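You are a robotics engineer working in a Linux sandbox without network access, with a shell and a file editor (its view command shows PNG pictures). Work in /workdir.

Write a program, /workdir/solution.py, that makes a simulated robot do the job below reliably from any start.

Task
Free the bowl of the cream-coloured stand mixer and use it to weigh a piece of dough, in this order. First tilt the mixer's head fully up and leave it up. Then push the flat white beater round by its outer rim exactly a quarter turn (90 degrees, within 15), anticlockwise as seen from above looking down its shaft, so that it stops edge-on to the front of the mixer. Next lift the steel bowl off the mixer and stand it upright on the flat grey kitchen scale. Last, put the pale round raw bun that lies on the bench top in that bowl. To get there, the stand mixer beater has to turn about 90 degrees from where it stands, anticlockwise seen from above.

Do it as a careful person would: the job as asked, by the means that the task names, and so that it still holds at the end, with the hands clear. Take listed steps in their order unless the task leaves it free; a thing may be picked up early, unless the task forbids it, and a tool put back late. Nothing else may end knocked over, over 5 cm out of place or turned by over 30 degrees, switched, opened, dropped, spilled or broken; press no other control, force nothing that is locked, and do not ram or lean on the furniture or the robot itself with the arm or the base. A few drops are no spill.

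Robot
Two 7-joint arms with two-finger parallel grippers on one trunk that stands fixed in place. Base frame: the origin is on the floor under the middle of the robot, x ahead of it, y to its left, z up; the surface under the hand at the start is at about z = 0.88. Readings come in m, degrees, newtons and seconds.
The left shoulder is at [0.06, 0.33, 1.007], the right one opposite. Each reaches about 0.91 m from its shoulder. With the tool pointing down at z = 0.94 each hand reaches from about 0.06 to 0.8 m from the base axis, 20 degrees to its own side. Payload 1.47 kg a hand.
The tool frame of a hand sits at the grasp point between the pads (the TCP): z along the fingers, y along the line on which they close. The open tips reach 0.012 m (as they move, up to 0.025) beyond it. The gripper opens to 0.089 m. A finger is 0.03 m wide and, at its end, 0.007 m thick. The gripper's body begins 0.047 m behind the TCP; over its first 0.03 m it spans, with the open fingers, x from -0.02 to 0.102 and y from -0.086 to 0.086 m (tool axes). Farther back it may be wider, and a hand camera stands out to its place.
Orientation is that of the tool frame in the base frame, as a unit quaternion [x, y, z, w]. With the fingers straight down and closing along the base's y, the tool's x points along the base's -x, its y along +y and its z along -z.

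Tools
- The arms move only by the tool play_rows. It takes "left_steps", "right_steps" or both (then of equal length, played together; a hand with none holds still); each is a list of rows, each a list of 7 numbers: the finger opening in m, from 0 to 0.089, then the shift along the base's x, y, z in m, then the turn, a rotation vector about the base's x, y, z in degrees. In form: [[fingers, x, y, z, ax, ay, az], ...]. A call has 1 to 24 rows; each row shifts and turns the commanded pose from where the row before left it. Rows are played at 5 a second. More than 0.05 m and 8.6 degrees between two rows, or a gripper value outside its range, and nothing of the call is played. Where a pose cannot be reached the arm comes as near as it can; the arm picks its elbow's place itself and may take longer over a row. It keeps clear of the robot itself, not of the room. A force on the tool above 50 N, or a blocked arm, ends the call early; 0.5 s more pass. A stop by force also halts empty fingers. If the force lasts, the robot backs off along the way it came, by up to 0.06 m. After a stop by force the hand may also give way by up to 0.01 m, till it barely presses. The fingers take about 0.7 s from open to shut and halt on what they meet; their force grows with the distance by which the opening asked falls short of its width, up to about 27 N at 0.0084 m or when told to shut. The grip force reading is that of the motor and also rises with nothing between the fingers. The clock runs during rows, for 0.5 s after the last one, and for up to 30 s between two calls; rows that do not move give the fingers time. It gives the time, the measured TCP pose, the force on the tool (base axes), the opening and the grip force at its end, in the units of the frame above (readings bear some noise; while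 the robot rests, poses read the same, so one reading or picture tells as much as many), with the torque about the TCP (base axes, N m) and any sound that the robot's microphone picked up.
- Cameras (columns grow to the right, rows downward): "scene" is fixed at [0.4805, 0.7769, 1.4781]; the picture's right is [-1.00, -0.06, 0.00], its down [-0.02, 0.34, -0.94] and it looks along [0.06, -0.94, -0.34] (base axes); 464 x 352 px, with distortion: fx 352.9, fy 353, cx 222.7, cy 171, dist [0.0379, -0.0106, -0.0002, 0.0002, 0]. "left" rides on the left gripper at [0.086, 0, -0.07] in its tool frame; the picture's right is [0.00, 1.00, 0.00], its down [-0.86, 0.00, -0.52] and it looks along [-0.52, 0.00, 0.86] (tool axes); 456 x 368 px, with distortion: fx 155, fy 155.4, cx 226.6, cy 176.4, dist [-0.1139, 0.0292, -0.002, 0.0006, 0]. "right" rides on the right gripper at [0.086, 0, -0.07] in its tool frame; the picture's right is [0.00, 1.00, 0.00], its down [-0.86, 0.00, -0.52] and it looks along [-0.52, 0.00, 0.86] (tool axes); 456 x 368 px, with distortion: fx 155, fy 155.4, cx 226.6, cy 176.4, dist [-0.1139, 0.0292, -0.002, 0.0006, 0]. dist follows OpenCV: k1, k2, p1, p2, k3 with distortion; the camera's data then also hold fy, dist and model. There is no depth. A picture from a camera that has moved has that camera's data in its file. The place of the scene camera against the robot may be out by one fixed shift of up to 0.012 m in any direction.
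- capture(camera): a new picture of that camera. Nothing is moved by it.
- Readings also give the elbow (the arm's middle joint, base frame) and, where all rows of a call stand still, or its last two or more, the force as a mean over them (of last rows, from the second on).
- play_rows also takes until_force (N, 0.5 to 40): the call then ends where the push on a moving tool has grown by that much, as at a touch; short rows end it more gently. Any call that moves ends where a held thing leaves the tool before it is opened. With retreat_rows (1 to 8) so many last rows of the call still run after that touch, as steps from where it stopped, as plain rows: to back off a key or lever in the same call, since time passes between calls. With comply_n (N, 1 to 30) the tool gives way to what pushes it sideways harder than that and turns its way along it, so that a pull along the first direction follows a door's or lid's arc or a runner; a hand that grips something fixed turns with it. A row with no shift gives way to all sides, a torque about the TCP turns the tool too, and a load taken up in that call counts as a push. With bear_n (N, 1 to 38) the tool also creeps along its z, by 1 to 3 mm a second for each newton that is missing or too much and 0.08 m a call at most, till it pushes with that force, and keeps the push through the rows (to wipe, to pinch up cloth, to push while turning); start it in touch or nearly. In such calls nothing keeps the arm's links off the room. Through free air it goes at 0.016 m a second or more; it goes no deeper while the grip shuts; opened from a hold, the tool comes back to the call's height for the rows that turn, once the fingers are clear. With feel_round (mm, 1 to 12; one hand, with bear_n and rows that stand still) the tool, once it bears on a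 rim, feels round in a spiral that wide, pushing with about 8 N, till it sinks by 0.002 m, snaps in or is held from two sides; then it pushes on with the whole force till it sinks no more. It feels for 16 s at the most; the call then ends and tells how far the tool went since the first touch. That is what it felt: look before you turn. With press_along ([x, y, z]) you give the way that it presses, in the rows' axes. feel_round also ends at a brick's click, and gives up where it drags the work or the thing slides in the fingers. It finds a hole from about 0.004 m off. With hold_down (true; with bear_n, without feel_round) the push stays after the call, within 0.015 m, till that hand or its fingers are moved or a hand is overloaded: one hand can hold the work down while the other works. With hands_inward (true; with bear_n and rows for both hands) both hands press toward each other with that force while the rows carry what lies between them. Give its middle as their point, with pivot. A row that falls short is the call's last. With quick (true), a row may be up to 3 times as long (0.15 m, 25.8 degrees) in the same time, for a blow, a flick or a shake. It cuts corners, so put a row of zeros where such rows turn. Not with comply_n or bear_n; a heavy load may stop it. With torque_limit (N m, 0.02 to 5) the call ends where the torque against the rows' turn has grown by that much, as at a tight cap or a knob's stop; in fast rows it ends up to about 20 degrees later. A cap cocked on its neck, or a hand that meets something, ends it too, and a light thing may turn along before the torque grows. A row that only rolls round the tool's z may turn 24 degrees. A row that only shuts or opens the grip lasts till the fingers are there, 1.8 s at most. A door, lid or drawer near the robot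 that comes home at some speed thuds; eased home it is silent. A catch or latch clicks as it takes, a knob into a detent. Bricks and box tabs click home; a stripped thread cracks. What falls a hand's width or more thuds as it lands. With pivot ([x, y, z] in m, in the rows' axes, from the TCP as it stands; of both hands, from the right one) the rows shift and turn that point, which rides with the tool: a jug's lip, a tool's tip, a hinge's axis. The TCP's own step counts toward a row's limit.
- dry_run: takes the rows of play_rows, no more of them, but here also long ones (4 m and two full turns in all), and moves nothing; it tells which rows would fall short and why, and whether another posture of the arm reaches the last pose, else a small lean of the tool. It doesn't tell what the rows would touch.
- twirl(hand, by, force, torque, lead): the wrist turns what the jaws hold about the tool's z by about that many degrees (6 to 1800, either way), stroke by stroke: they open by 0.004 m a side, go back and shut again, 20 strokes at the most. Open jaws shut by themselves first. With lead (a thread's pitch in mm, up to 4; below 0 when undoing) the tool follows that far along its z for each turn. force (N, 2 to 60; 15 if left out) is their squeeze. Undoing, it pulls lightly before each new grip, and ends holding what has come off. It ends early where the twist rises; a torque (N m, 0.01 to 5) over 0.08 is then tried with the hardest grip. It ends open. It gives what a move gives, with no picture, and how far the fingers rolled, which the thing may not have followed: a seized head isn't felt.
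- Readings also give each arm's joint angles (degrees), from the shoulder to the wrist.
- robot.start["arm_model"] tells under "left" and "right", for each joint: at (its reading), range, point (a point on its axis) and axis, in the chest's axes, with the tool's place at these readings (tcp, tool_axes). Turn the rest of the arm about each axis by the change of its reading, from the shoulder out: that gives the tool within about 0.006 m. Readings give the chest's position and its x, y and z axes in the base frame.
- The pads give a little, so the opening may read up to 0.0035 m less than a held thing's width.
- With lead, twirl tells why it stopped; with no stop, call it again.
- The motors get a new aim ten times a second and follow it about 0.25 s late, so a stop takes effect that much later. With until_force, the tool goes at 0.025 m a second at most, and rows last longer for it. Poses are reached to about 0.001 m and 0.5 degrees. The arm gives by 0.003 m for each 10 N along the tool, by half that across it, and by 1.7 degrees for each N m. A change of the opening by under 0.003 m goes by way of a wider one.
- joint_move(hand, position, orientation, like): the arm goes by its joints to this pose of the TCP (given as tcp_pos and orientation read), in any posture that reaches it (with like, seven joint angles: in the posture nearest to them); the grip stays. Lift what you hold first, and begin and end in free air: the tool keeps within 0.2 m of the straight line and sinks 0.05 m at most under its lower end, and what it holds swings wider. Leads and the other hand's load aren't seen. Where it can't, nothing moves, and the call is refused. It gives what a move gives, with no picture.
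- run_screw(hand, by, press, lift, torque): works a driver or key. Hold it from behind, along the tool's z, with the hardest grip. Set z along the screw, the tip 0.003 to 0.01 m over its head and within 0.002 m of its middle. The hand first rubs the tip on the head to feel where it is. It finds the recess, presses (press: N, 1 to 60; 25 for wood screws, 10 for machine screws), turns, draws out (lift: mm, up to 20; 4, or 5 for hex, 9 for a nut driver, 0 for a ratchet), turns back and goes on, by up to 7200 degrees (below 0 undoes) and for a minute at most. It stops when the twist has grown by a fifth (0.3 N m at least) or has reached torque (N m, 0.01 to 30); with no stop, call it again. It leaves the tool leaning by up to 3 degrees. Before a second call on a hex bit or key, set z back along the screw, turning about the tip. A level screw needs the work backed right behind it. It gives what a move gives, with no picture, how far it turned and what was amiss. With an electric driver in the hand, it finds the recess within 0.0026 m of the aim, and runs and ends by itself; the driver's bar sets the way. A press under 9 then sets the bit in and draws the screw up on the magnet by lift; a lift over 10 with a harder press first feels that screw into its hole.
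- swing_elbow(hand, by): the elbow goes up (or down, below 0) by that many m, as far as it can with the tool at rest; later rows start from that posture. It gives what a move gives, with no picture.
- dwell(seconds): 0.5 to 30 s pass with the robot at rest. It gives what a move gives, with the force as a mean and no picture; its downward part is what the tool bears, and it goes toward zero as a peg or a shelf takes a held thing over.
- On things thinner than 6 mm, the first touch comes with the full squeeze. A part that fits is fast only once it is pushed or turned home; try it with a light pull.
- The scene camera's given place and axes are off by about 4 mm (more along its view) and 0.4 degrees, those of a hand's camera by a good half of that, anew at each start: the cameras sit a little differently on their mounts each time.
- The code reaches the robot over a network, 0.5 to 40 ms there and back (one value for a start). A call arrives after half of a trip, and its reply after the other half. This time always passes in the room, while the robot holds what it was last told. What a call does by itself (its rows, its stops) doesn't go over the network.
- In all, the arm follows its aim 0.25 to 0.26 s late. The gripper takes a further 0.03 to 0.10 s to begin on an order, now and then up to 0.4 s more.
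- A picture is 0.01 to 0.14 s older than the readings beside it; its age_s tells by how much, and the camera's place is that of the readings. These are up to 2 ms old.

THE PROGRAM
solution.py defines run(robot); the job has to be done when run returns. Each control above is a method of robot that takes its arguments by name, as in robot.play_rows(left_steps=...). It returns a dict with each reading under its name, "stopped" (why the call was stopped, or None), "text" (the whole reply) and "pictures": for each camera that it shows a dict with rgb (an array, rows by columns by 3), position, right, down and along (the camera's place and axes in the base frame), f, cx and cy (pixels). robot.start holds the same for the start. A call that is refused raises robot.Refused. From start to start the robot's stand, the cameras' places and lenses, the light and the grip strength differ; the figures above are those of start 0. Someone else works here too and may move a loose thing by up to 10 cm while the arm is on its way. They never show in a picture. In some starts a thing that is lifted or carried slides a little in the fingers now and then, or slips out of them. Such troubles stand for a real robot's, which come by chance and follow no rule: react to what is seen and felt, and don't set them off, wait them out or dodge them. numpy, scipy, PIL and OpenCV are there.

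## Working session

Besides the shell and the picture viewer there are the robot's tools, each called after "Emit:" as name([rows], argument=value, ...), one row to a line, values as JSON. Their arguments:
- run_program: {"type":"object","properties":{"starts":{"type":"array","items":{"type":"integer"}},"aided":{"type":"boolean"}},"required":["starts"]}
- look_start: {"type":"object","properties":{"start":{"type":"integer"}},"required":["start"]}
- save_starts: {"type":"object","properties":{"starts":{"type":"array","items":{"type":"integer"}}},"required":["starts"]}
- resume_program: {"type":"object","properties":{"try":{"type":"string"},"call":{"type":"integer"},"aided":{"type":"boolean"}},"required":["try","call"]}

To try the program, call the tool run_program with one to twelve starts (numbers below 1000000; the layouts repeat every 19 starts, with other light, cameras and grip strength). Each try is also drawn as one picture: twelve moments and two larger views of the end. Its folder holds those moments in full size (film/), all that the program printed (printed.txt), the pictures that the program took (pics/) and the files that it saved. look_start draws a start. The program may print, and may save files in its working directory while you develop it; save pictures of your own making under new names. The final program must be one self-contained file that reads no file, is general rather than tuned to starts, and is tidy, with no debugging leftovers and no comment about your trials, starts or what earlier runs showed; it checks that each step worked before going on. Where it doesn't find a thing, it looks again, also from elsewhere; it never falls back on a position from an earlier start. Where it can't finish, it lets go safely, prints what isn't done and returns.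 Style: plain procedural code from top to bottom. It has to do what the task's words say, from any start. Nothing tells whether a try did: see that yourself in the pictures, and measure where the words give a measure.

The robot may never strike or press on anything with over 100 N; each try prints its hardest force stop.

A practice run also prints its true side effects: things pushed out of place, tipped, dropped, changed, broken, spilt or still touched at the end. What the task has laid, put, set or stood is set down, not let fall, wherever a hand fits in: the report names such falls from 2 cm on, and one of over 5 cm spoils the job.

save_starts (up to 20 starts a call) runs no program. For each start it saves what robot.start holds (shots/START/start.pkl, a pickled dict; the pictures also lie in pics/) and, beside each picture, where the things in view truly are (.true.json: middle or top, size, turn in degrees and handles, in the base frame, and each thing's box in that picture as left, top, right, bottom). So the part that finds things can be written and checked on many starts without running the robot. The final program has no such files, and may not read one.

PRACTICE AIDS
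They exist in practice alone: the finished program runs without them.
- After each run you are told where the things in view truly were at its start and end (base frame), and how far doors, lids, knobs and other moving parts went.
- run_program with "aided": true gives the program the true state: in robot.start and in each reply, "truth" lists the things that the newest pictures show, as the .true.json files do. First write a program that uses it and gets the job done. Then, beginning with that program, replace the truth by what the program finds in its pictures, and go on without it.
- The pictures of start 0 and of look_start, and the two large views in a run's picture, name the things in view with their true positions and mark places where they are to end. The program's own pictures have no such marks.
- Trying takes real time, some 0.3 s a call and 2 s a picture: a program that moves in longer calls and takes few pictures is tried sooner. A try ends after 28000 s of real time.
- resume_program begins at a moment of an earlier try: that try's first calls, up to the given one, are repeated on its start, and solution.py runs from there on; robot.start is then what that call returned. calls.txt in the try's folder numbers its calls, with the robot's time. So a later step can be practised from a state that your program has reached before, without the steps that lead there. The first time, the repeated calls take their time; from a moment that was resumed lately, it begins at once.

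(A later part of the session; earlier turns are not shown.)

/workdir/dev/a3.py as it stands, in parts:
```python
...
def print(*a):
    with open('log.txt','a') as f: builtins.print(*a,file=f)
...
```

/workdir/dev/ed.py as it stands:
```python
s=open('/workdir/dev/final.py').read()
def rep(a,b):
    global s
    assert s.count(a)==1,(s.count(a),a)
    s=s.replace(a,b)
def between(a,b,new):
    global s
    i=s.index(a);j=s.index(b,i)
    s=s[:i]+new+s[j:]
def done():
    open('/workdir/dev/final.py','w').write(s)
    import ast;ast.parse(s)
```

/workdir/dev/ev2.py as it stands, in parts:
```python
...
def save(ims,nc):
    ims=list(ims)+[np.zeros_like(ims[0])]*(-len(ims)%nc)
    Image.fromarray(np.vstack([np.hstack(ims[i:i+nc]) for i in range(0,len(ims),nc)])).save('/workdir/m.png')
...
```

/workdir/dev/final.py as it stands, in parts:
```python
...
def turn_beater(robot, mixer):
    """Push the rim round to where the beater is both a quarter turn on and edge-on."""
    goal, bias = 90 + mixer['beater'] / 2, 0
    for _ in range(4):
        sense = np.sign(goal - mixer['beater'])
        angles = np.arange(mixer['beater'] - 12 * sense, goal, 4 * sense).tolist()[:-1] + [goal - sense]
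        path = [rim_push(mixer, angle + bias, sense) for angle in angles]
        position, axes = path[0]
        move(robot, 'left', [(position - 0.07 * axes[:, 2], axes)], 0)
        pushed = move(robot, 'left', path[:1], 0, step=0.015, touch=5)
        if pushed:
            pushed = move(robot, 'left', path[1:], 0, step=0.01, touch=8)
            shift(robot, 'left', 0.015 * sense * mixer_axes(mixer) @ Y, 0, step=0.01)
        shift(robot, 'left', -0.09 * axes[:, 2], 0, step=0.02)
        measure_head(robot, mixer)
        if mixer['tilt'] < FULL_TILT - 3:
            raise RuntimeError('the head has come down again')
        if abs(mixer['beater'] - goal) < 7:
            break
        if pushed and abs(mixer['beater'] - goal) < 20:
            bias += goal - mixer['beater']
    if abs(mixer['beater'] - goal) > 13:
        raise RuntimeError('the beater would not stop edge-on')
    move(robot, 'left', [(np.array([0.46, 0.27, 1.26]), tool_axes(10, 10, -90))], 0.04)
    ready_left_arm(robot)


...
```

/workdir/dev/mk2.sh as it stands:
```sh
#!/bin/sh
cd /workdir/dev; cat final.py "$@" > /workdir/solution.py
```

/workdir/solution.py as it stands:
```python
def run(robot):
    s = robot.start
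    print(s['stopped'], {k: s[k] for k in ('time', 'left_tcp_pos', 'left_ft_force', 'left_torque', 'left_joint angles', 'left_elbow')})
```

Emit:
resume_program(try="runs/031_start1010", call=76, aided=true)

```text
start 1010: the program ran to its end; ended at 108 s after 0 calls; force stops 0; side effects: mixer bowl is still touched; picture: runs/033_start1010/film.png
truly, at the start (base frame, m): stand mixer head middle [0.831, 0.14, 1.166], turned to -0.0 degrees (shut 0.0, open 50.0); stand mixer beater middle [0.75, 0.14, 1.011], turned to 0.0 degrees (shut 0.0, open 180.0); mixer bowl middle [0.75, 0.122, 0.996], turned -90.0 degrees; kitchen scale pan top [0.458, 0.01, 0.898], turned -90.0 degrees; raw bun middle [0.45, -0.2, 0.904]; microwave power dial middle [0.695, 0.392, 1.074], turned to 180.0 degrees (shut 0.0, open 180.0); tea towel middle [0.511, 0.51, 0.881], its own corners [[0.327, 0.649, 0.881], [0.325, 0.386, 0.881], [0.687, 0.377, 0.881], [0.69, 0.64, 0.881]], 100% lying open; kitchen scale tare button middle [0.354, -0.045, 0.899], slid to -0.0 (shut 0.0, open 0.002); kitchen cleaner bottle trigger middle [0.366, 0.758, 1.105], turned to -0.0 degrees (shut 0.0, open 20.0)
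truly, at the end (base frame, m): stand mixer head middle [0.916, 0.14, 1.242], turned to 49.9 degrees (shut 0.0, open 50.0); stand mixer beater middle [0.746, 0.14, 1.204], turned to 92.3 degrees (shut 0.0, open 180.0); mixer bowl middle [0.656, 0.128, 0.993], turned -96.0 degrees; kitchen scale pan top [0.458, 0.01, 0.898], turned -90.0 degrees; raw bun middle [0.45, -0.2, 0.904]; mixer bowl top [0.659, 0.154, 0.927], turned -96.0 degrees; microwave power dial middle [0.695, 0.392, 1.074], turned to 180.0 degrees (shut 0.0, open 180.0); microwave timer dial middle [0.695, 0.392, 0.977], turned to 0.0 degrees (shut 0.0, open 300.0); stand mixer middle [0.82, 0.14, 0.992], turned -90.0 degrees; kitchen scale tare button middle [0.354, -0.045, 0.899], slid to -0.0 (shut 0.0, open 0.002); kitchen scale middle [0.44, 0.01, 0.889], turned -90.0 degrees; tea towel middle [0.511, 0.51, 0.881], its own corners [[0.327, 0.649, 0.881], [0.325, 0.386, 0.881], [0.687, 0.377, 0.881], [0.69, 0.64, 0.881]], 100% lying open; small baking tray middle [0.695, -0.18, 0.893], turned -92.0 degrees; microwave door middle [0.723, 0.621, 1.021], turned to 0.0 degrees (shut 0.0, open 100.0)
truly, parts that move: stand mixer head turns from 0 (shut) to 50 (open) degrees: -0 at the start, -0 to 50 on the way, 49.9 at the end; stand mixer beater turns from 0 (shut) to 180 (open) degrees: 0 at the start, 0 to 92.3 on the way, 92.3 at the end; microwave power dial turns from 0 (shut) to 180 (open) degrees: 180 at the start, 180 to 180 on the way, 180 at the end; kitchen scale tare button slides from 0 (shut) to 2 (open) mm: -0 at the start, -0 to -0 on the way, -0 at the end; kitchen cleaner bottle trigger turns from 0 (shut) to 20 (open) degrees: -0 at the start, -0 to -0 on the way, -0 at the end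; microwave timer dial turns from 0 (shut) to 300 (open) degrees: 0 at the start, 0 to 0 on the way, 0 at the end; microwave door turns from 0 (shut) to 100 (open) degrees: 0 at the start, 0 to 0 on the way, 0 at the end
stopped in row 9 (left hand): the force on the tool changed by as much as was asked; the commanded pose now lies on the row's line, as far along as the tool got {'time': 108.0, 'left_tcp_pos': [0.6593, 0.237, 1.0601], 'left_ft_force': [-1.7, 0.6, -4.6], 'left_opening': 0.0084, 'left_gripper_force': 28.1}
```

```bash
cd /workdir/dev; sh mk2.sh; cmp final.py ../solution.py && echo restored
```

```text
restored
```

```bash
cd /workdir; cat > solution.py <<'E'
def run(robot):
    s = robot.start
    print(s['stopped'], {k: s[k] for k in ('time', 'left_tcp_pos', 'left_ft_force', 'left_torque', 'left_joint angles', 'left_elbow')})
E
python - <<'E'
from PIL import Image
import glob
f=sorted(glob.glob('/workdir/runs/031_start1111/pics/*_left.png'))[6:14]
print([x[-12:] for x in f])
im=Image.new('RGB',(456*4,368*2))
for i,x in enumerate(f): im.paste(Image.open(x),(456*(i//2),368*(i%2)))
im.save('/workdir/m.png')
E
```

```text
['060_left.png', '063_left.png', '072_left.png', '074_left.png', '083_left.png', '086_left.png', '094_left.png', '097_left.png']
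```

Emit:
resume_program(try="runs/031_start1111", call=55, aided=true)

```text
start 1111: the program ran to its end; ended at 75 s after 0 calls; force stops 0; side effects: none; picture: runs/034_start1111/film.png
truly, at the start (base frame, m): stand mixer head middle [0.831, 0.14, 1.166], turned to -0.0 degrees (shut 0.0, open 50.0); stand mixer beater middle [0.75, 0.14, 1.011], turned to 0.0 degrees (shut 0.0, open 180.0); mixer bowl middle [0.75, 0.122, 0.996], turned -90.0 degrees; kitchen scale pan top [0.458, 0.01, 0.898], turned -90.0 degrees; raw bun middle [0.45, -0.2, 0.904]; microwave power dial middle [0.695, 0.392, 1.074], turned to 180.0 degrees (shut 0.0, open 180.0); tea towel middle [0.511, 0.51, 0.881], its own corners [[0.327, 0.649, 0.881], [0.325, 0.386, 0.881], [0.687, 0.377, 0.881], [0.69, 0.64, 0.881]], 100% lying open; kitchen scale tare button middle [0.354, -0.045, 0.899], slid to -0.0 (shut 0.0, open 0.002); kitchen cleaner bottle trigger middle [0.366, 0.758, 1.105], turned to -0.0 degrees (shut 0.0, open 20.0)
truly, at the end (base frame, m): stand mixer head middle [0.916, 0.14, 1.242], turned to 50.0 degrees (shut 0.0, open 50.0); stand mixer beater middle [0.746, 0.14, 1.204], turned to 30.2 degrees (shut 0.0, open 180.0); mixer bowl middle [0.75, 0.122, 0.996], turned -90.0 degrees; kitchen scale pan top [0.458, 0.01, 0.898], turned -90.0 degrees; raw bun middle [0.45, -0.2, 0.904]; microwave power dial middle [0.695, 0.392, 1.074], turned to 180.0 degrees (shut 0.0, open 180.0); microwave timer dial middle [0.695, 0.392, 0.977], turned to 0.0 degrees (shut 0.0, open 300.0); stand mixer middle [0.82, 0.14, 0.992], turned -90.0 degrees; kitchen scale tare button middle [0.354, -0.045, 0.899], slid to -0.0 (shut 0.0, open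 0.002); kitchen scale middle [0.44, 0.01, 0.889], turned -90.0 degrees
truly, parts that move: stand mixer head turns from 0 (shut) to 50 (open) degrees: -0 at the start, -0 to 50 on the way, 50 at the end; stand mixer beater turns from 0 (shut) to 180 (open) degrees: 0 at the start, 0 to 30.2 on the way, 30.2 at the end; microwave power dial turns from 0 (shut) to 180 (open) degrees: 180 at the start, 180 to 180 on the way, 180 at the end; kitchen scale tare button slides from 0 (shut) to 2 (open) mm: -0 at the start, -0 to -0 on the way, -0 at the end; kitchen cleaner bottle trigger turns from 0 (shut) to 20 (open) degrees: -0 at the start, -0 to -0 on the way, -0 at the end; microwave timer dial turns from 0 (shut) to 300 (open) degrees: 0 at the start, 0 to 0 on the way, 0 at the end; microwave door turns from 0 (shut) to 100 (open) degrees: 0 at the start, 0 to 0 on the way, 0 at the end
stopped in row 17 (left hand): the force on the tool changed by as much as was asked; the commanded pose now lies on the row's line, as far along as the tool got {'time': 75.2, 'left_tcp_pos': [0.6931, 0.2012, 1.1938], 'left_ft_force': [0.2, 0.7, 0.2], 'left_torque': [0.02, 0.0, -0.01], 'left_joint angles': [69.3, -1.7, -54.3, 112.0, -136.7, 28.7, 49.0], 'left_elbow': [0.1075, 0.3231, 1.303]}
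```

```bash
cd /workdir/dev; sh mk2.sh; cmp final.py ../solution.py && echo restored
```

```text
restored
```

View /workdir/m.png

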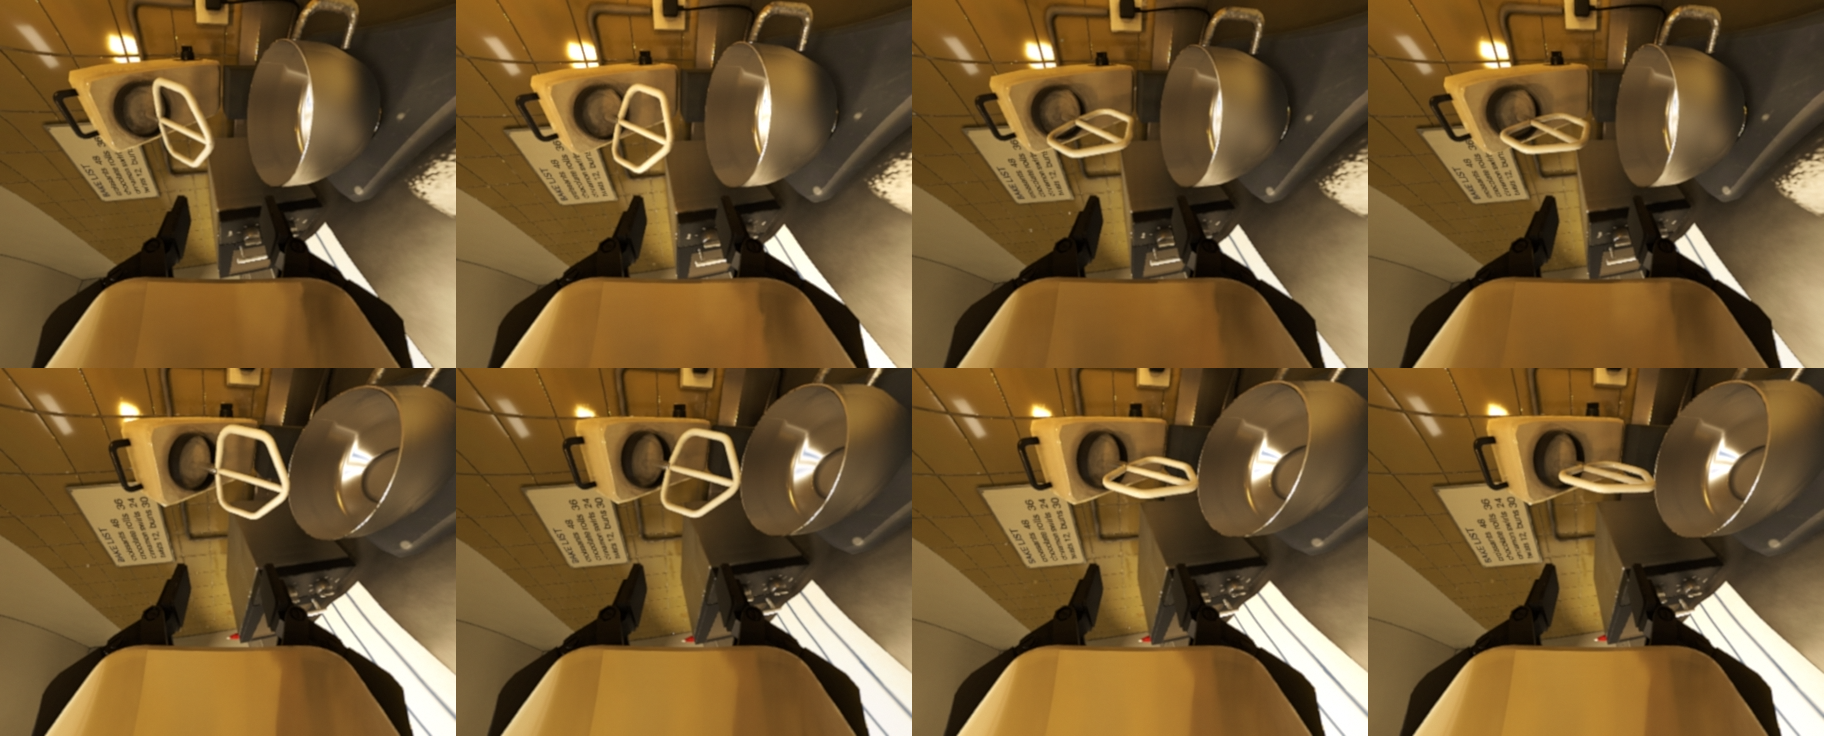

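```bash
cd /workdir/dev; python - <<'E'
from ed import *
rep('''    goal, bias = 90 + mixer['beater'] / 2, 0
    for _ in range(4):''','''    goal, bias = 90 + mixer['beater'] / 2, 0
    for _ in range(6):''')
done()
E
sh mk2.sh; diff ../runs/031_start101/solution.py ../solution.py
cat > ev3.py <<'E'
import sys,glob,os
for r in sorted(glob.glob('/workdir/runs/'+sys.argv[1]),key=lambda r:int(r.split('start')[1])):
    P=sorted(os.path.basename(p) for p in glob.glob(r+'/pics/*.png') if not os.path.basename(p).startswith('000'))
    seq=''.join('L' if 'left' in p else 'r' for p in P)
    print(r.split('/')[-1],len(open(r+'/calls.txt').readlines()),seq,open(r+'/printed.txt').read()[:12].strip())
E
python ev3.py '031_*'
```

```text
430c430
<     for _ in range(4):
---
>     for _ in range(6):
031_start101 166 LLLLLLLLLrLLrrLLrrrLLrrrrr Done: the he
031_start202 137 LLLLLLLLLrLLrrrLLrrrrr Done: the he
031_start303 136 LLLLLLLLLrLLrrrLLrrrrr Done: the he
031_start404 132 LLLLLLLLLrLLrrrLLrrrrr Done: the he
031_start505 136 LLLLLLLLLrLLrrrLLrrrrr Done: the he
031_start606 144 LLLLLLLLLrLLrrrrLLrrrrr Done: the he
031_start707 138 LLLLLLLLLrLLrrrLLrrrrr Done: the he
031_start808 136 LLLLLLLLLrLLrrrLLrrrrr Done: the he
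031_start909 135 LLLLLLLLLrLLrrrLLrrrrr Done: the he
031_start1010 181 LLLLLLLLLrLLrLLrrrrLLrrrrr Done: the he
031_start1111 153 LLLLLLLLLLLLLrLLrrrLLrrrrr Done: the he
031_start1212 144 LLLLLLLLLrLLrrrLLrrrrr Done: the he
```

Emit:
run_program(starts=[2001,2002,2003,2004,2005,2006,2007,2008,2009,2010,2011,2012])

```text
start 2001: the program ran to its end; ended at 210 s after 142 calls; force stops 0; side effects: none; picture: runs/035_start2001/film.png
truly, at the start (base frame, m): stand mixer head middle [0.831, 0.14, 1.166], turned to -0.0 degrees (shut 0.0, open 50.0); stand mixer beater middle [0.75, 0.14, 1.011], turned to 0.0 degrees (shut 0.0, open 180.0); mixer bowl middle [0.75, 0.122, 0.996], turned -90.0 degrees; kitchen scale pan top [0.458, 0.01, 0.898], turned -90.0 degrees; raw bun middle [0.45, -0.2, 0.904]; microwave power dial middle [0.695, 0.392, 1.074], turned to 180.0 degrees (shut 0.0, open 180.0); tea towel middle [0.511, 0.51, 0.881], its own corners [[0.327, 0.649, 0.881], [0.325, 0.386, 0.881], [0.687, 0.377, 0.881], [0.69, 0.64, 0.881]], 100% lying open; kitchen scale tare button middle [0.354, -0.045, 0.899], slid to -0.0 (shut 0.0, open 0.002); kitchen cleaner bottle trigger middle [0.366, 0.758, 1.105], turned to -0.0 degrees (shut 0.0, open 20.0)
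truly, at the end (base frame, m): stand mixer head middle [0.916, 0.14, 1.242], turned to 49.9 degrees (shut 0.0, open 50.0); stand mixer beater middle [0.746, 0.14, 1.204], turned to 86.5 degrees (shut 0.0, open 180.0); mixer bowl middle [0.459, -0.006, 0.973], turned -83.0 degrees; raw bun middle [0.456, 0.009, 0.928]; microwave power dial middle [0.695, 0.392, 1.074], turned to 180.0 degrees (shut 0.0, open 180.0); kitchen scale tare button middle [0.354, -0.045, 0.899], slid to -0.0 (shut 0.0, open 0.002); tea towel middle [0.511, 0.51, 0.881], its own corners [[0.327, 0.649, 0.881], [0.325, 0.386, 0.881], [0.687, 0.377, 0.881], [0.69, 0.64, 0.881]], 100% lying open; microwave timer dial middle [0.695, 0.392, 0.977], turned to 0.0 degrees (shut 0.0, open 300.0); kitchen scale middle [0.44, 0.01, 0.889], turned -90.0 degrees
truly, parts that move: stand mixer head turns from 0 (shut) to 50 (open) degrees: -0 at the start, -0 to 50 on the way, 49.9 at the end; stand mixer beater turns from 0 (shut) to 180 (open) degrees: 0 at the start, 0 to 86.5 on the way, 86.5 at the end; microwave power dial turns from 0 (shut) to 180 (open) degrees: 180 at the start, 180 to 180 on the way, 180 at the end; kitchen scale tare button slides from 0 (shut) to 2 (open) mm: -0 at the start, -0 to -0 on the way, -0 at the end; kitchen cleaner bottle trigger turns from 0 (shut) to 20 (open) degrees: -0 at the start, -0 to -0 on the way, -0 at the end; microwave timer dial turns from 0 (shut) to 300 (open) degrees: 0 at the start, 0 to 0 on the way, 0 at the end; stand mixer speed dial turns from 0 (shut) to 120 (open) degrees: 0 at the start, 0 to 0 on the way, 0 at the end; microwave door turns from 0 (shut) to 100 (open) degrees: 0 at the start, 0 to 0 on the way, 0 at the end
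Done: the head is up, the beater is edge-on, and the bun lies in the bowl on the scale.

start 2002: the program ran to its end; ended at 211 s after 141 calls; force stops 0; side effects: none; picture: runs/035_start2002/film.png
truly, at the start (base frame, m): stand mixer head middle [0.881, 0.14, 1.166], turned to -0.0 degrees (shut 0.0, open 50.0); stand mixer beater middle [0.8, 0.14, 1.011], turned to 0.0 degrees (shut 0.0, open 180.0); mixer bowl middle [0.8, 0.122, 0.996], turned -90.0 degrees; kitchen scale pan top [0.508, 0.01, 0.898], turned -90.0 degrees; raw bun middle [0.5, -0.2, 0.904]; kitchen scale tare button middle [0.404, -0.045, 0.899], slid to -0.0 (shut 0.0, open 0.002)
truly, at the end (base frame, m): stand mixer head middle [0.966, 0.14, 1.242], turned to 49.9 degrees (shut 0.0, open 50.0); stand mixer beater middle [0.796, 0.14, 1.204], turned to 92.3 degrees (shut 0.0, open 180.0); mixer bowl middle [0.511, -0.009, 0.973], turned -86.0 degrees; raw bun middle [0.51, 0.006, 0.928]; kitchen scale tare button middle [0.404, -0.045, 0.899], slid to -0.0 (shut 0.0, open 0.002); microwave power dial middle [0.745, 0.392, 1.074], turned to 180.0 degrees (shut 0.0, open 180.0); tea towel middle [0.561, 0.51, 0.881], its own corners [[0.377, 0.649, 0.881], [0.375, 0.386, 0.881], [0.737, 0.377, 0.881], [0.74, 0.64, 0.881]], 100% lying open
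truly, parts that move: stand mixer head turns from 0 (shut) to 50 (open) degrees: -0 at the start, -0 to 50 on the way, 49.9 at the end; stand mixer beater turns from 0 (shut) to 180 (open) degrees: 0 at the start, 0 to 92.3 on the way, 92.3 at the end; kitchen scale tare button slides from 0 (shut) to 2 (open) mm: -0 at the start, -0 to -0 on the way, -0 at the end; microwave power dial turns from 0 (shut) to 180 (open) degrees: 180 at the start, 180 to 180 on the way, 180 at the end; microwave timer dial turns from 0 (shut) to 300 (open) degrees: 0 at the start, 0 to 0 on the way, 0 at the end; stand mixer speed dial turns from 0 (shut) to 120 (open) degrees: 0 at the start, 0 to 0 on the way, 0 at the end; microwave door turns from 0 (shut) to 100 (open) degrees: 0 at the start, 0 to 0 on the way, 0 at the end; microwave turntable turns from 0 (shut) to 90 (open) degrees: 0 at the start, 0 to 0 on the way, 0 at the end
Done: the head is up, the beater is edge-on, and the bun lies in the bowl on the scale.

start 2003: the program ran to its end; ended at 241 s after 159 calls; force stops 0; side effects: none; picture: runs/035_start2003/film.png
truly, at the start (base frame, m): stand mixer head middle [0.831, 0.19, 1.166], turned to -0.0 degrees (shut 0.0, open 50.0); stand mixer beater middle [0.75, 0.19, 1.011], turned to 0.0 degrees (shut 0.0, open 180.0); mixer bowl middle [0.75, 0.172, 0.996], turned -90.0 degrees; kitchen scale pan top [0.458, 0.06, 0.898], turned -90.0 degrees; raw bun middle [0.45, -0.15, 0.904]; microwave power dial middle [0.695, 0.442, 1.074], turned to 180.0 degrees (shut 0.0, open 180.0); kitchen scale middle [0.44, 0.06, 0.889], turned -90.0 degrees
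truly, at the end (base frame, m): stand mixer head middle [0.916, 0.19, 1.242], turned to 49.9 degrees (shut 0.0, open 50.0); stand mixer beater middle [0.746, 0.19, 1.204], turned to 94.2 degrees (shut 0.0, open 180.0); mixer bowl middle [0.459, 0.043, 0.973], turned -87.0 degrees; raw bun middle [0.461, 0.054, 0.928]; microwave power dial middle [0.695, 0.442, 1.074], turned to 180.0 degrees (shut 0.0, open 180.0); kitchen scale tare button middle [0.354, 0.005, 0.899], slid to -0.0 (shut 0.0, open 0.002); kitchen scale middle [0.44, 0.06, 0.889], turned -90.0 degrees; microwave timer dial middle [0.695, 0.442, 0.977], turned to 0.0 degrees (shut 0.0, open 300.0); tea towel middle [0.511, 0.56, 0.881], its own corners [[0.327, 0.699, 0.881], [0.325, 0.436, 0.881], [0.687, 0.427, 0.881], [0.69, 0.69, 0.881]], 100% lying open
truly, parts that move: stand mixer head turns from 0 (shut) to 50 (open) degrees: -0 at the start, -0 to 50 on the way, 49.9 at the end; stand mixer beater turns from 0 (shut) to 180 (open) degrees: 0 at the start, 0 to 94.2 on the way, 94.2 at the end; microwave power dial turns from 0 (shut) to 180 (open) degrees: 180 at the start, 180 to 180 on the way, 180 at the end; microwave timer dial turns from 0 (shut) to 300 (open) degrees: 0 at the start, 0 to 0 on the way, 0 at the end; kitchen scale tare button slides from 0 (shut) to 2 (open) mm: -0 at the start, -0 to -0 on the way, -0 at the end; stand mixer speed dial turns from 0 (shut) to 120 (open) degrees: 0 at the start, 0 to 0 on the way, 0 at the end; microwave door turns from 0 (shut) to 100 (open) degrees: 0 at the start, 0 to 0 on the way, 0 at the end; top steel cabinet drawer slides from 0 (shut) to 475 (open) mm: 0 at the start, 0 to 0 on the way, 0 at the end
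Done: the head is up, the beater is edge-on, and the bun lies in the bowl on the scale.

start 2004: the program ran to its end; ended at 212 s after 140 calls; force stops 0; side effects: none; picture: runs/035_start2004/film.png
truly, at the start (base frame, m): stand mixer head middle [0.831, 0.14, 1.166], turned to -0.0 degrees (shut 0.0, open 50.0); stand mixer beater middle [0.75, 0.14, 1.011], turned to 0.0 degrees (shut 0.0, open 180.0); mixer bowl middle [0.75, 0.122, 0.996], turned -90.0 degrees; kitchen scale pan top [0.458, 0.01, 0.898], turned -90.0 degrees; raw bun middle [0.45, -0.2, 0.904]; microwave power dial middle [0.695, 0.392, 1.074], turned to 180.0 degrees (shut 0.0, open 180.0); tea towel middle [0.511, 0.51, 0.881], its own corners [[0.327, 0.649, 0.881], [0.325, 0.386, 0.881], [0.687, 0.377, 0.881], [0.69, 0.64, 0.881]], 100% lying open; kitchen scale tare button middle [0.354, -0.045, 0.899], slid to -0.0 (shut 0.0, open 0.002); kitchen cleaner bottle trigger middle [0.366, 0.758, 1.105], turned to -0.0 degrees (shut 0.0, open 20.0)
truly, at the end (base frame, m): stand mixer head middle [0.916, 0.14, 1.242], turned to 49.9 degrees (shut 0.0, open 50.0); stand mixer beater middle [0.746, 0.14, 1.204], turned to 89.5 degrees (shut 0.0, open 180.0); mixer bowl middle [0.457, -0.006, 0.973], turned -88.0 degrees; raw bun middle [0.451, 0.008, 0.928]; microwave power dial middle [0.695, 0.392, 1.074], turned to 180.0 degrees (shut 0.0, open 180.0); kitchen scale tare button middle [0.354, -0.045, 0.899], slid to -0.0 (shut 0.0, open 0.002); tea towel middle [0.511, 0.51, 0.881], its own corners [[0.327, 0.649, 0.881], [0.325, 0.386, 0.881], [0.687, 0.377, 0.881], [0.69, 0.64, 0.881]], 100% lying open; microwave timer dial middle [0.695, 0.392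, 0.977], turned to 0.0 degrees (shut 0.0, open 300.0); kitchen scale middle [0.44, 0.01, 0.889], turned -90.0 degrees
truly, parts that move: stand mixer head turns from 0 (shut) to 50 (open) degrees: -0 at the start, -0 to 50 on the way, 49.9 at the end; stand mixer beater turns from 0 (shut) to 180 (open) degrees: 0 at the start, 0 to 89.5 on the way, 89.5 at the end; microwave power dial turns from 0 (shut) to 180 (open) degrees: 180 at the start, 180 to 180 on the way, 180 at the end; kitchen scale tare button slides from 0 (shut) to 2 (open) mm: -0 at the start, -0 to -0 on the way, -0 at the end; kitchen cleaner bottle trigger turns from 0 (shut) to 20 (open) degrees: -0 at the start, -0 to -0 on the way, -0 at the end; microwave timer dial turns from 0 (shut) to 300 (open) degrees: 0 at the start, 0 to 0 on the way, 0 at the end; stand mixer speed dial turns from 0 (shut) to 120 (open) degrees: 0 at the start, 0 to 0 on the way, 0 at the end; microwave door turns from 0 (shut) to 100 (open) degrees: 0 at the start, 0 to 0 on the way, 0 at the end
Done: the head is up, the beater is edge-on, and the bun lies in the bowl on the scale.

start 2005: the program ran to its end; ended at 255 s after 175 calls; force stops 0; side effects: none; picture: runs/035_start2005/film.png
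truly, at the start (base frame, m): stand mixer head middle [0.881, 0.14, 1.166], turned to -0.0 degrees (shut 0.0, open 50.0); stand mixer beater middle [0.8, 0.14, 1.011], turned to 0.0 degrees (shut 0.0, open 180.0); mixer bowl middle [0.8, 0.122, 0.996], turned -90.0 degrees; kitchen scale pan top [0.508, 0.01, 0.898], turned -90.0 degrees; raw bun middle [0.5, -0.2, 0.904]; kitchen scale tare button middle [0.404, -0.045, 0.899], slid to -0.0 (shut 0.0, open 0.002)
truly, at the end (base frame, m): stand mixer head middle [0.966, 0.14, 1.242], turned to 49.9 degrees (shut 0.0, open 50.0); stand mixer beater middle [0.796, 0.14, 1.204], turned to 90.4 degrees (shut 0.0, open 180.0); mixer bowl middle [0.512, -0.006, 0.973], turned -94.0 degrees; raw bun middle [0.513, 0.006, 0.928]; kitchen scale tare button middle [0.404, -0.045, 0.899], slid to -0.0 (shut 0.0, open 0.002); microwave power dial middle [0.745, 0.392, 1.074], turned to 180.0 degrees (shut 0.0, open 180.0); tea towel middle [0.561, 0.51, 0.881], its own corners [[0.377, 0.649, 0.881], [0.375, 0.386, 0.881], [0.737, 0.377, 0.881], [0.74, 0.64, 0.881]], 100% lying open
truly, parts that move: stand mixer head turns from 0 (shut) to 50 (open) degrees: -0 at the start, -0 to 50 on the way, 49.9 at the end; stand mixer beater turns from 0 (shut) to 180 (open) degrees: 0 at the start, 0 to 90.4 on the way, 90.4 at the end; kitchen scale tare button slides from 0 (shut) to 2 (open) mm: -0 at the start, -0 to -0 on the way, -0 at the end; microwave power dial turns from 0 (shut) to 180 (open) degrees: 180 at the start, 180 to 180 on the way, 180 at the end; microwave timer dial turns from 0 (shut) to 300 (open) degrees: 0 at the start, 0 to 0 on the way, 0 at the end; stand mixer speed dial turns from 0 (shut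) to 120 (open) degrees: 0 at the start, 0 to 0 on the way, 0 at the end; microwave door turns from 0 (shut) to 100 (open) degrees: 0 at the start, 0 to 0 on the way, 0 at the end; top steel cabinet drawer slides from 0 (shut) to 475 (open) mm: 0 at the start, 0 to 0 on the way, 0 at the end
Done: the head is up, the beater is edge-on, and the bun lies in the bowl on the scale.

start 2006: the program ran to its end; ended at 242 s after 167 calls; force stops 0; side effects: none; picture: runs/035_start2006/film.png
truly, at the start (base frame, m): stand mixer head middle [0.831, 0.19, 1.166], turned to -0.0 degrees (shut 0.0, open 50.0); stand mixer beater middle [0.75, 0.19, 1.011], turned to 0.0 degrees (shut 0.0, open 180.0); mixer bowl middle [0.75, 0.172, 0.996], turned -90.0 degrees; kitchen scale pan top [0.458, 0.06, 0.898], turned -90.0 degrees; raw bun middle [0.45, -0.15, 0.904]; microwave power dial middle [0.695, 0.442, 1.074], turned to 180.0 degrees (shut 0.0, open 180.0); kitchen scale middle [0.44, 0.06, 0.889], turned -90.0 degrees
truly, at the end (base frame, m): stand mixer head middle [0.916, 0.19, 1.242], turned to 49.9 degrees (shut 0.0, open 50.0); stand mixer beater middle [0.746, 0.19, 1.204], turned to 92.7 degrees (shut 0.0, open 180.0); mixer bowl middle [0.463, 0.039, 0.973], turned -87.0 degrees; raw bun middle [0.468, 0.055, 0.928]; microwave power dial middle [0.695, 0.442, 1.074], turned to 180.0 degrees (shut 0.0, open 180.0); kitchen scale tare button middle [0.354, 0.005, 0.899], slid to -0.0 (shut 0.0, open 0.002); kitchen scale middle [0.44, 0.06, 0.889], turned -90.0 degrees; microwave timer dial middle [0.695, 0.442, 0.977], turned to 0.0 degrees (shut 0.0, open 300.0); tea towel middle [0.511, 0.56, 0.881], its own corners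 [[0.327, 0.699, 0.881], [0.325, 0.436, 0.881], [0.687, 0.427, 0.881], [0.69, 0.69, 0.881]], 100% lying open
truly, parts that move: stand mixer head turns from 0 (shut) to 50 (open) degrees: -0 at the start, -0 to 50 on the way, 49.9 at the end; stand mixer beater turns from 0 (shut) to 180 (open) degrees: 0 at the start, 0 to 92.7 on the way, 92.7 at the end; microwave power dial turns from 0 (shut) to 180 (open) degrees: 180 at the start, 180 to 180 on the way, 180 at the end; microwave timer dial turns from 0 (shut) to 300 (open) degrees: 0 at the start, 0 to 0 on the way, 0 at the end; kitchen scale tare button slides from 0 (shut) to 2 (open) mm: -0 at the start, -0 to -0 on the way, -0 at the end; stand mixer speed dial turns from 0 (shut) to 120 (open) degrees: 0 at the start, 0 to 0 on the way, 0 at the end; microwave door turns from 0 (shut) to 100 (open) degrees: 0 at the start, 0 to 0 on the way, 0 at the end; top steel cabinet drawer slides from 0 (shut) to 475 (open) mm: 0 at the start, 0 to 0 on the way, 0 at the end
Done: the head is up, the beater is edge-on, and the bun lies in the bowl on the scale.

start 2007: the program ran to its end; ended at 211 s after 140 calls; force stops 0; side effects: none; picture: runs/035_start2007/film.png
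truly, at the start (base frame, m): stand mixer head middle [0.831, 0.14, 1.166], turned to -0.0 degrees (shut 0.0, open 50.0); stand mixer beater middle [0.75, 0.14, 1.011], turned to 0.0 degrees (shut 0.0, open 180.0); mixer bowl middle [0.75, 0.122, 0.996], turned -90.0 degrees; kitchen scale pan top [0.458, 0.01, 0.898], turned -90.0 degrees; raw bun middle [0.45, -0.2, 0.904]; microwave power dial middle [0.695, 0.392, 1.074], turned to 180.0 degrees (shut 0.0, open 180.0); tea towel middle [0.511, 0.51, 0.881], its own corners [[0.327, 0.649, 0.881], [0.325, 0.386, 0.881], [0.687, 0.377, 0.881], [0.69, 0.64, 0.881]], 100% lying open; kitchen scale tare button middle [0.354, -0.045, 0.899], slid to -0.0 (shut 0.0, open 0.002); kitchen cleaner bottle trigger middle [0.366, 0.758, 1.105], turned to -0.0 degrees (shut 0.0, open 20.0)
truly, at the end (base frame, m): stand mixer head middle [0.916, 0.14, 1.242], turned to 49.9 degrees (shut 0.0, open 50.0); stand mixer beater middle [0.746, 0.14, 1.204], turned to 87.2 degrees (shut 0.0, open 180.0); mixer bowl middle [0.465, -0.008, 0.973], turned -84.0 degrees; raw bun middle [0.465, 0.004, 0.928]; microwave power dial middle [0.695, 0.392, 1.074], turned to 180.0 degrees (shut 0.0, open 180.0); kitchen scale tare button middle [0.354, -0.045, 0.899], slid to -0.0 (shut 0.0, open 0.002); tea towel middle [0.511, 0.51, 0.881], its own corners [[0.327, 0.649, 0.881], [0.325, 0.386, 0.881], [0.687, 0.377, 0.881], [0.69, 0.64, 0.881]], 100% lying open; microwave timer dial middle [0.695, 0.392, 0.977], turned to 0.0 degrees (shut 0.0, open 300.0); kitchen scale middle [0.44, 0.01, 0.889], turned -90.0 degrees
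truly, parts that move: stand mixer head turns from 0 (shut) to 50 (open) degrees: -0 at the start, -0 to 50 on the way, 49.9 at the end; stand mixer beater turns from 0 (shut) to 180 (open) degrees: 0 at the start, 0 to 87.2 on the way, 87.2 at the end; microwave power dial turns from 0 (shut) to 180 (open) degrees: 180 at the start, 180 to 180 on the way, 180 at the end; kitchen scale tare button slides from 0 (shut) to 2 (open) mm: -0 at the start, -0 to -0 on the way, -0 at the end; kitchen cleaner bottle trigger turns from 0 (shut) to 20 (open) degrees: -0 at the start, -0 to -0 on the way, -0 at the end; microwave timer dial turns from 0 (shut) to 300 (open) degrees: 0 at the start, 0 to 0 on the way, 0 at the end; stand mixer speed dial turns from 0 (shut) to 120 (open) degrees: 0 at the start, 0 to 0 on the way, 0 at the end; microwave door turns from 0 (shut) to 100 (open) degrees: 0 at the start, 0 to 0 on the way, 0 at the end
Done: the head is up, the beater is edge-on, and the bun lies in the bowl on the scale.

start 2008: the program ran to its end; ended at 210 s after 140 calls; force stops 0; side effects: none; picture: runs/035_start2008/film.png
truly, at the start (base frame, m): stand mixer head middle [0.881, 0.14, 1.166], turned to -0.0 degrees (shut 0.0, open 50.0); stand mixer beater middle [0.8, 0.14, 1.011], turned to 0.0 degrees (shut 0.0, open 180.0); mixer bowl middle [0.8, 0.122, 0.996], turned -90.0 degrees; kitchen scale pan top [0.508, 0.01, 0.898], turned -90.0 degrees; raw bun middle [0.5, -0.2, 0.904]; kitchen scale tare button middle [0.404, -0.045, 0.899], slid to -0.0 (shut 0.0, open 0.002)
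truly, at the end (base frame, m): stand mixer head middle [0.966, 0.14, 1.242], turned to 49.9 degrees (shut 0.0, open 50.0); stand mixer beater middle [0.796, 0.14, 1.204], turned to 83.5 degrees (shut 0.0, open 180.0); mixer bowl middle [0.516, -0.012, 0.973], turned -84.0 degrees; raw bun middle [0.516, 0.004, 0.928]; kitchen scale tare button middle [0.404, -0.045, 0.899], slid to -0.0 (shut 0.0, open 0.002); microwave power dial middle [0.745, 0.392, 1.074], turned to 180.0 degrees (shut 0.0, open 180.0); tea towel middle [0.561, 0.51, 0.881], its own corners [[0.377, 0.649, 0.881], [0.375, 0.386, 0.881], [0.737, 0.377, 0.881], [0.74, 0.64, 0.881]], 100% lying open
truly, parts that move: stand mixer head turns from 0 (shut) to 50 (open) degrees: -0 at the start, -0 to 50 on the way, 49.9 at the end; stand mixer beater turns from 0 (shut) to 180 (open) degrees: 0 at the start, 0 to 83.5 on the way, 83.5 at the end; kitchen scale tare button slides from 0 (shut) to 2 (open) mm: -0 at the start, -0 to -0 on the way, -0 at the end; microwave power dial turns from 0 (shut) to 180 (open) degrees: 180 at the start, 180 to 180 on the way, 180 at the end; microwave timer dial turns from 0 (shut) to 300 (open) degrees: 0 at the start, 0 to 0 on the way, 0 at the end; stand mixer speed dial turns from 0 (shut) to 120 (open) degrees: 0 at the start, 0 to 0 on the way, 0 at the end; microwave door turns from 0 (shut) to 100 (open) degrees: 0 at the start, 0 to 0 on the way, 0 at the end; top steel cabinet drawer slides from 0 (shut) to 475 (open) mm: 0 at the start, 0 to 0 on the way, 0 at the end
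Done: the head is up, the beater is edge-on, and the bun lies in the bowl on the scale.

start 2009: the program ran to its end; ended at 212 s after 142 calls; force stops 0; side effects: none; picture: runs/035_start2009/film.png
truly, at the start (base frame, m): stand mixer head middle [0.831, 0.19, 1.166], turned to -0.0 degrees (shut 0.0, open 50.0); stand mixer beater middle [0.75, 0.19, 1.011], turned to 0.0 degrees (shut 0.0, open 180.0); mixer bowl middle [0.75, 0.172, 0.996], turned -90.0 degrees; kitchen scale pan top [0.458, 0.06, 0.898], turned -90.0 degrees; raw bun middle [0.45, -0.15, 0.904]; microwave power dial middle [0.695, 0.442, 1.074], turned to 180.0 degrees (shut 0.0, open 180.0); kitchen scale middle [0.44, 0.06, 0.889], turned -90.0 degrees
truly, at the end (base frame, m): stand mixer head middle [0.916, 0.19, 1.242], turned to 49.9 degrees (shut 0.0, open 50.0); stand mixer beater middle [0.746, 0.19, 1.204], turned to 92.7 degrees (shut 0.0, open 180.0); mixer bowl middle [0.462, 0.042, 0.973], turned -89.0 degrees; raw bun middle [0.459, 0.055, 0.928]; microwave power dial middle [0.695, 0.442, 1.074], turned to 180.0 degrees (shut 0.0, open 180.0); kitchen scale tare button middle [0.354, 0.005, 0.899], slid to -0.0 (shut 0.0, open 0.002); kitchen scale middle [0.44, 0.06, 0.889], turned -90.0 degrees; microwave timer dial middle [0.695, 0.442, 0.977], turned to 0.0 degrees (shut 0.0, open 300.0); tea towel middle [0.511, 0.56, 0.881], its own corners [[0.327, 0.699, 0.881], [0.325, 0.436, 0.881], [0.687, 0.427, 0.881], [0.69, 0.69, 0.881]], 100% lying open
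truly, parts that move: stand mixer head turns from 0 (shut) to 50 (open) degrees: -0 at the start, -0 to 50 on the way, 49.9 at the end; stand mixer beater turns from 0 (shut) to 180 (open) degrees: 0 at the start, 0 to 92.7 on the way, 92.7 at the end; microwave power dial turns from 0 (shut) to 180 (open) degrees: 180 at the start, 180 to 180 on the way, 180 at the end; microwave timer dial turns from 0 (shut) to 300 (open) degrees: 0 at the start, 0 to 0 on the way, 0 at the end; kitchen scale tare button slides from 0 (shut) to 2 (open) mm: -0 at the start, -0 to -0 on the way, -0 at the end; stand mixer speed dial turns from 0 (shut) to 120 (open) degrees: 0 at the start, 0 to 0 on the way, 0 at the end; microwave door turns from 0 (shut) to 100 (open) degrees: 0 at the start, 0 to 0 on the way, 0 at the end; top steel cabinet drawer slides from 0 (shut) to 475 (open) mm: 0 at the start, 0 to 0 on the way, 0 at the end
Done: the head is up, the beater is edge-on, and the bun lies in the bowl on the scale.

start 2010: the program ran to its end; ended at 203 s after 132 calls; force stops 0; side effects: none; picture: runs/035_start2010/film.png
truly, at the start (base frame, m): stand mixer head middle [0.831, 0.14, 1.166], turned to -0.0 degrees (shut 0.0, open 50.0); stand mixer beater middle [0.75, 0.14, 1.011], turned to 0.0 degrees (shut 0.0, open 180.0); mixer bowl middle [0.75, 0.122, 0.996], turned -90.0 degrees; kitchen scale pan top [0.458, 0.01, 0.898], turned -90.0 degrees; raw bun middle [0.45, -0.2, 0.904]; mixer bowl top [0.75, 0.14, 0.926], turned -90.0 degrees; microwave power dial middle [0.695, 0.392, 1.074], turned to 180.0 degrees (shut 0.0, open 180.0); tea towel middle [0.511, 0.51, 0.881], its own corners [[0.327, 0.649, 0.881], [0.325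, 0.386, 0.881], [0.687, 0.377, 0.881], [0.69, 0.64, 0.881]], 100% lying open; kitchen scale tare button middle [0.354, -0.045, 0.899], slid to -0.0 (shut 0.0, open 0.002); kitchen cleaner bottle trigger middle [0.366, 0.758, 1.105], turned to -0.0 degrees (shut 0.0, open 20.0)
truly, at the end (base frame, m): stand mixer head middle [0.916, 0.14, 1.242], turned to 49.9 degrees (shut 0.0, open 50.0); stand mixer beater middle [0.746, 0.14, 1.204], turned to 93.3 degrees (shut 0.0, open 180.0); mixer bowl middle [0.458, -0.013, 0.973], turned -88.0 degrees; raw bun middle [0.459, 0.005, 0.928]; mixer bowl top [0.458, 0.006, 0.904], turned -88.0 degrees; microwave power dial middle [0.695, 0.392, 1.074], turned to 180.0 degrees (shut 0.0, open 180.0); kitchen scale tare button middle [0.354, -0.045, 0.899], slid to -0.0 (shut 0.0, open 0.002); tea towel middle [0.511, 0.51, 0.881], its own corners [[0.327, 0.649, 0.881], [0.325, 0.386, 0.881], [0.687, 0.377, 0.881], [0.69, 0.64, 0.881]], 100% lying open; microwave timer dial middle [0.695, 0.392, 0.977], turned to 0.0 degrees (shut 0.0, open 300.0); kitchen scale middle [0.44, 0.01, 0.889], turned -90.0 degrees
truly, parts that move: stand mixer head turns from 0 (shut) to 50 (open) degrees: -0 at the start, -0 to 50 on the way, 49.9 at the end; stand mixer beater turns from 0 (shut) to 180 (open) degrees: 0 at the start, 0 to 93.3 on the way, 93.3 at the end; microwave power dial turns from 0 (shut) to 180 (open) degrees: 180 at the start, 180 to 180 on the way, 180 at the end; kitchen scale tare button slides from 0 (shut) to 2 (open) mm: -0 at the start, -0 to -0 on the way, -0 at the end; kitchen cleaner bottle trigger turns from 0 (shut) to 20 (open) degrees: -0 at the start, -0 to -0 on the way, -0 at the end; microwave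 timer dial turns from 0 (shut) to 300 (open) degrees: 0 at the start, 0 to 0 on the way, 0 at the end; stand mixer speed dial turns from 0 (shut) to 120 (open) degrees: 0 at the start, 0 to 0 on the way, 0 at the end; microwave door turns from 0 (shut) to 100 (open) degrees: 0 at the start, 0 to 0 on the way, 0 at the end
Done: the head is up, the beater is edge-on, and the bun lies in the bowl on the scale.

start 2011: the program ran to its end; ended at 210 s after 138 calls; force stops 0; side effects: none; picture: runs/035_start2011/film.png
truly, at the start (base frame, m): stand mixer head middle [0.881, 0.14, 1.166], turned to -0.0 degrees (shut 0.0, open 50.0); stand mixer beater middle [0.8, 0.14, 1.011], turned to 0.0 degrees (shut 0.0, open 180.0); mixer bowl middle [0.8, 0.122, 0.996], turned -90.0 degrees; kitchen scale pan top [0.508, 0.01, 0.898], turned -90.0 degrees; raw bun middle [0.5, -0.2, 0.904]; kitchen scale tare button middle [0.404, -0.045, 0.899], slid to -0.0 (shut 0.0, open 0.002)
truly, at the end (base frame, m): stand mixer head middle [0.966, 0.14, 1.242], turned to 49.9 degrees (shut 0.0, open 50.0); stand mixer beater middle [0.796, 0.14, 1.204], turned to 87.0 degrees (shut 0.0, open 180.0); mixer bowl middle [0.511, -0.009, 0.973], turned -83.0 degrees; raw bun middle [0.509, 0.005, 0.928]; kitchen scale tare button middle [0.404, -0.045, 0.899], slid to -0.0 (shut 0.0, open 0.002); microwave power dial middle [0.745, 0.392, 1.074], turned to 180.0 degrees (shut 0.0, open 180.0); tea towel middle [0.561, 0.51, 0.881], its own corners [[0.377, 0.649, 0.881], [0.375, 0.386, 0.881], [0.737, 0.377, 0.881], [0.74, 0.64, 0.881]], 100% lying open
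truly, parts that move: stand mixer head turns from 0 (shut) to 50 (open) degrees: -0 at the start, -0 to 50 on the way, 49.9 at the end; stand mixer beater turns from 0 (shut) to 180 (open) degrees: 0 at the start, 0 to 87 on the way, 87 at the end; kitchen scale tare button slides from 0 (shut) to 2 (open) mm: -0 at the start, -0 to -0 on the way, -0 at the end; microwave power dial turns from 0 (shut) to 180 (open) degrees: 180 at the start, 180 to 180 on the way, 180 at the end; microwave timer dial turns from 0 (shut) to 300 (open) degrees: 0 at the start, 0 to 0 on the way, 0 at the end; stand mixer speed dial turns from 0 (shut) to 120 (open) degrees: 0 at the start, 0 to 0 on the way, 0 at the end; microwave door turns from 0 (shut) to 100 (open) degrees: 0 at the start, 0 to 0 on the way, 0 at the end; microwave turntable turns from 0 (shut) to 90 (open) degrees: 0 at the start, 0 to 0 on the way, 0 at the end
Done: the head is up, the beater is edge-on, and the bun lies in the bowl on the scale.

start 2012: the program ran to its end; ended at 216 s after 144 calls; force stops 0; side effects: none; picture: runs/035_start2012/film.png
truly, at the start (base frame, m): stand mixer head middle [0.831, 0.19, 1.166], turned to -0.0 degrees (shut 0.0, open 50.0); stand mixer beater middle [0.75, 0.19, 1.011], turned to 0.0 degrees (shut 0.0, open 180.0); mixer bowl middle [0.75, 0.172, 0.996], turned -90.0 degrees; kitchen scale pan top [0.458, 0.06, 0.898], turned -90.0 degrees; raw bun middle [0.45, -0.15, 0.904]; microwave power dial middle [0.695, 0.442, 1.074], turned to 180.0 degrees (shut 0.0, open 180.0); kitchen scale middle [0.44, 0.06, 0.889], turned -90.0 degrees
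truly, at the end (base frame, m): stand mixer head middle [0.916, 0.19, 1.242], turned to 49.9 degrees (shut 0.0, open 50.0); stand mixer beater middle [0.746, 0.19, 1.204], turned to 92.2 degrees (shut 0.0, open 180.0); mixer bowl middle [0.456, 0.042, 0.973], turned -91.0 degrees; raw bun middle [0.455, 0.058, 0.928]; microwave power dial middle [0.695, 0.442, 1.074], turned to 180.0 degrees (shut 0.0, open 180.0); kitchen scale tare button middle [0.354, 0.005, 0.899], slid to -0.0 (shut 0.0, open 0.002); kitchen scale middle [0.44, 0.06, 0.889], turned -90.0 degrees; microwave timer dial middle [0.695, 0.442, 0.977], turned to 0.0 degrees (shut 0.0, open 300.0); tea towel middle [0.511, 0.56, 0.881], its own corners [[0.327, 0.699, 0.881], [0.325, 0.436, 0.881], [0.687, 0.427, 0.881], [0.69, 0.69, 0.881]], 100% lying open
truly, parts that move: stand mixer head turns from 0 (shut) to 50 (open) degrees: -0 at the start, -0 to 50 on the way, 49.9 at the end; stand mixer beater turns from 0 (shut) to 180 (open) degrees: 0 at the start, 0 to 92.2 on the way, 92.2 at the end; microwave power dial turns from 0 (shut) to 180 (open) degrees: 180 at the start, 180 to 180 on the way, 180 at the end; microwave timer dial turns from 0 (shut) to 300 (open) degrees: 0 at the start, 0 to 0 on the way, 0 at the end; kitchen scale tare button slides from 0 (shut) to 2 (open) mm: -0 at the start, -0 to -0 on the way, -0 at the end; stand mixer speed dial turns from 0 (shut) to 120 (open) degrees: 0 at the start, 0 to 0 on the way, 0 at the end; microwave door turns from 0 (shut) to 100 (open) degrees: 0 at the start, 0 to 0 on the way, 0 at the end; top steel cabinet drawer slides from 0 (shut) to 475 (open) mm: 0 at the start, 0 to 0 on the way, 0 at the end
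Done: the head is up, the beater is edge-on, and the bun lies in the bowl on the scale.
```

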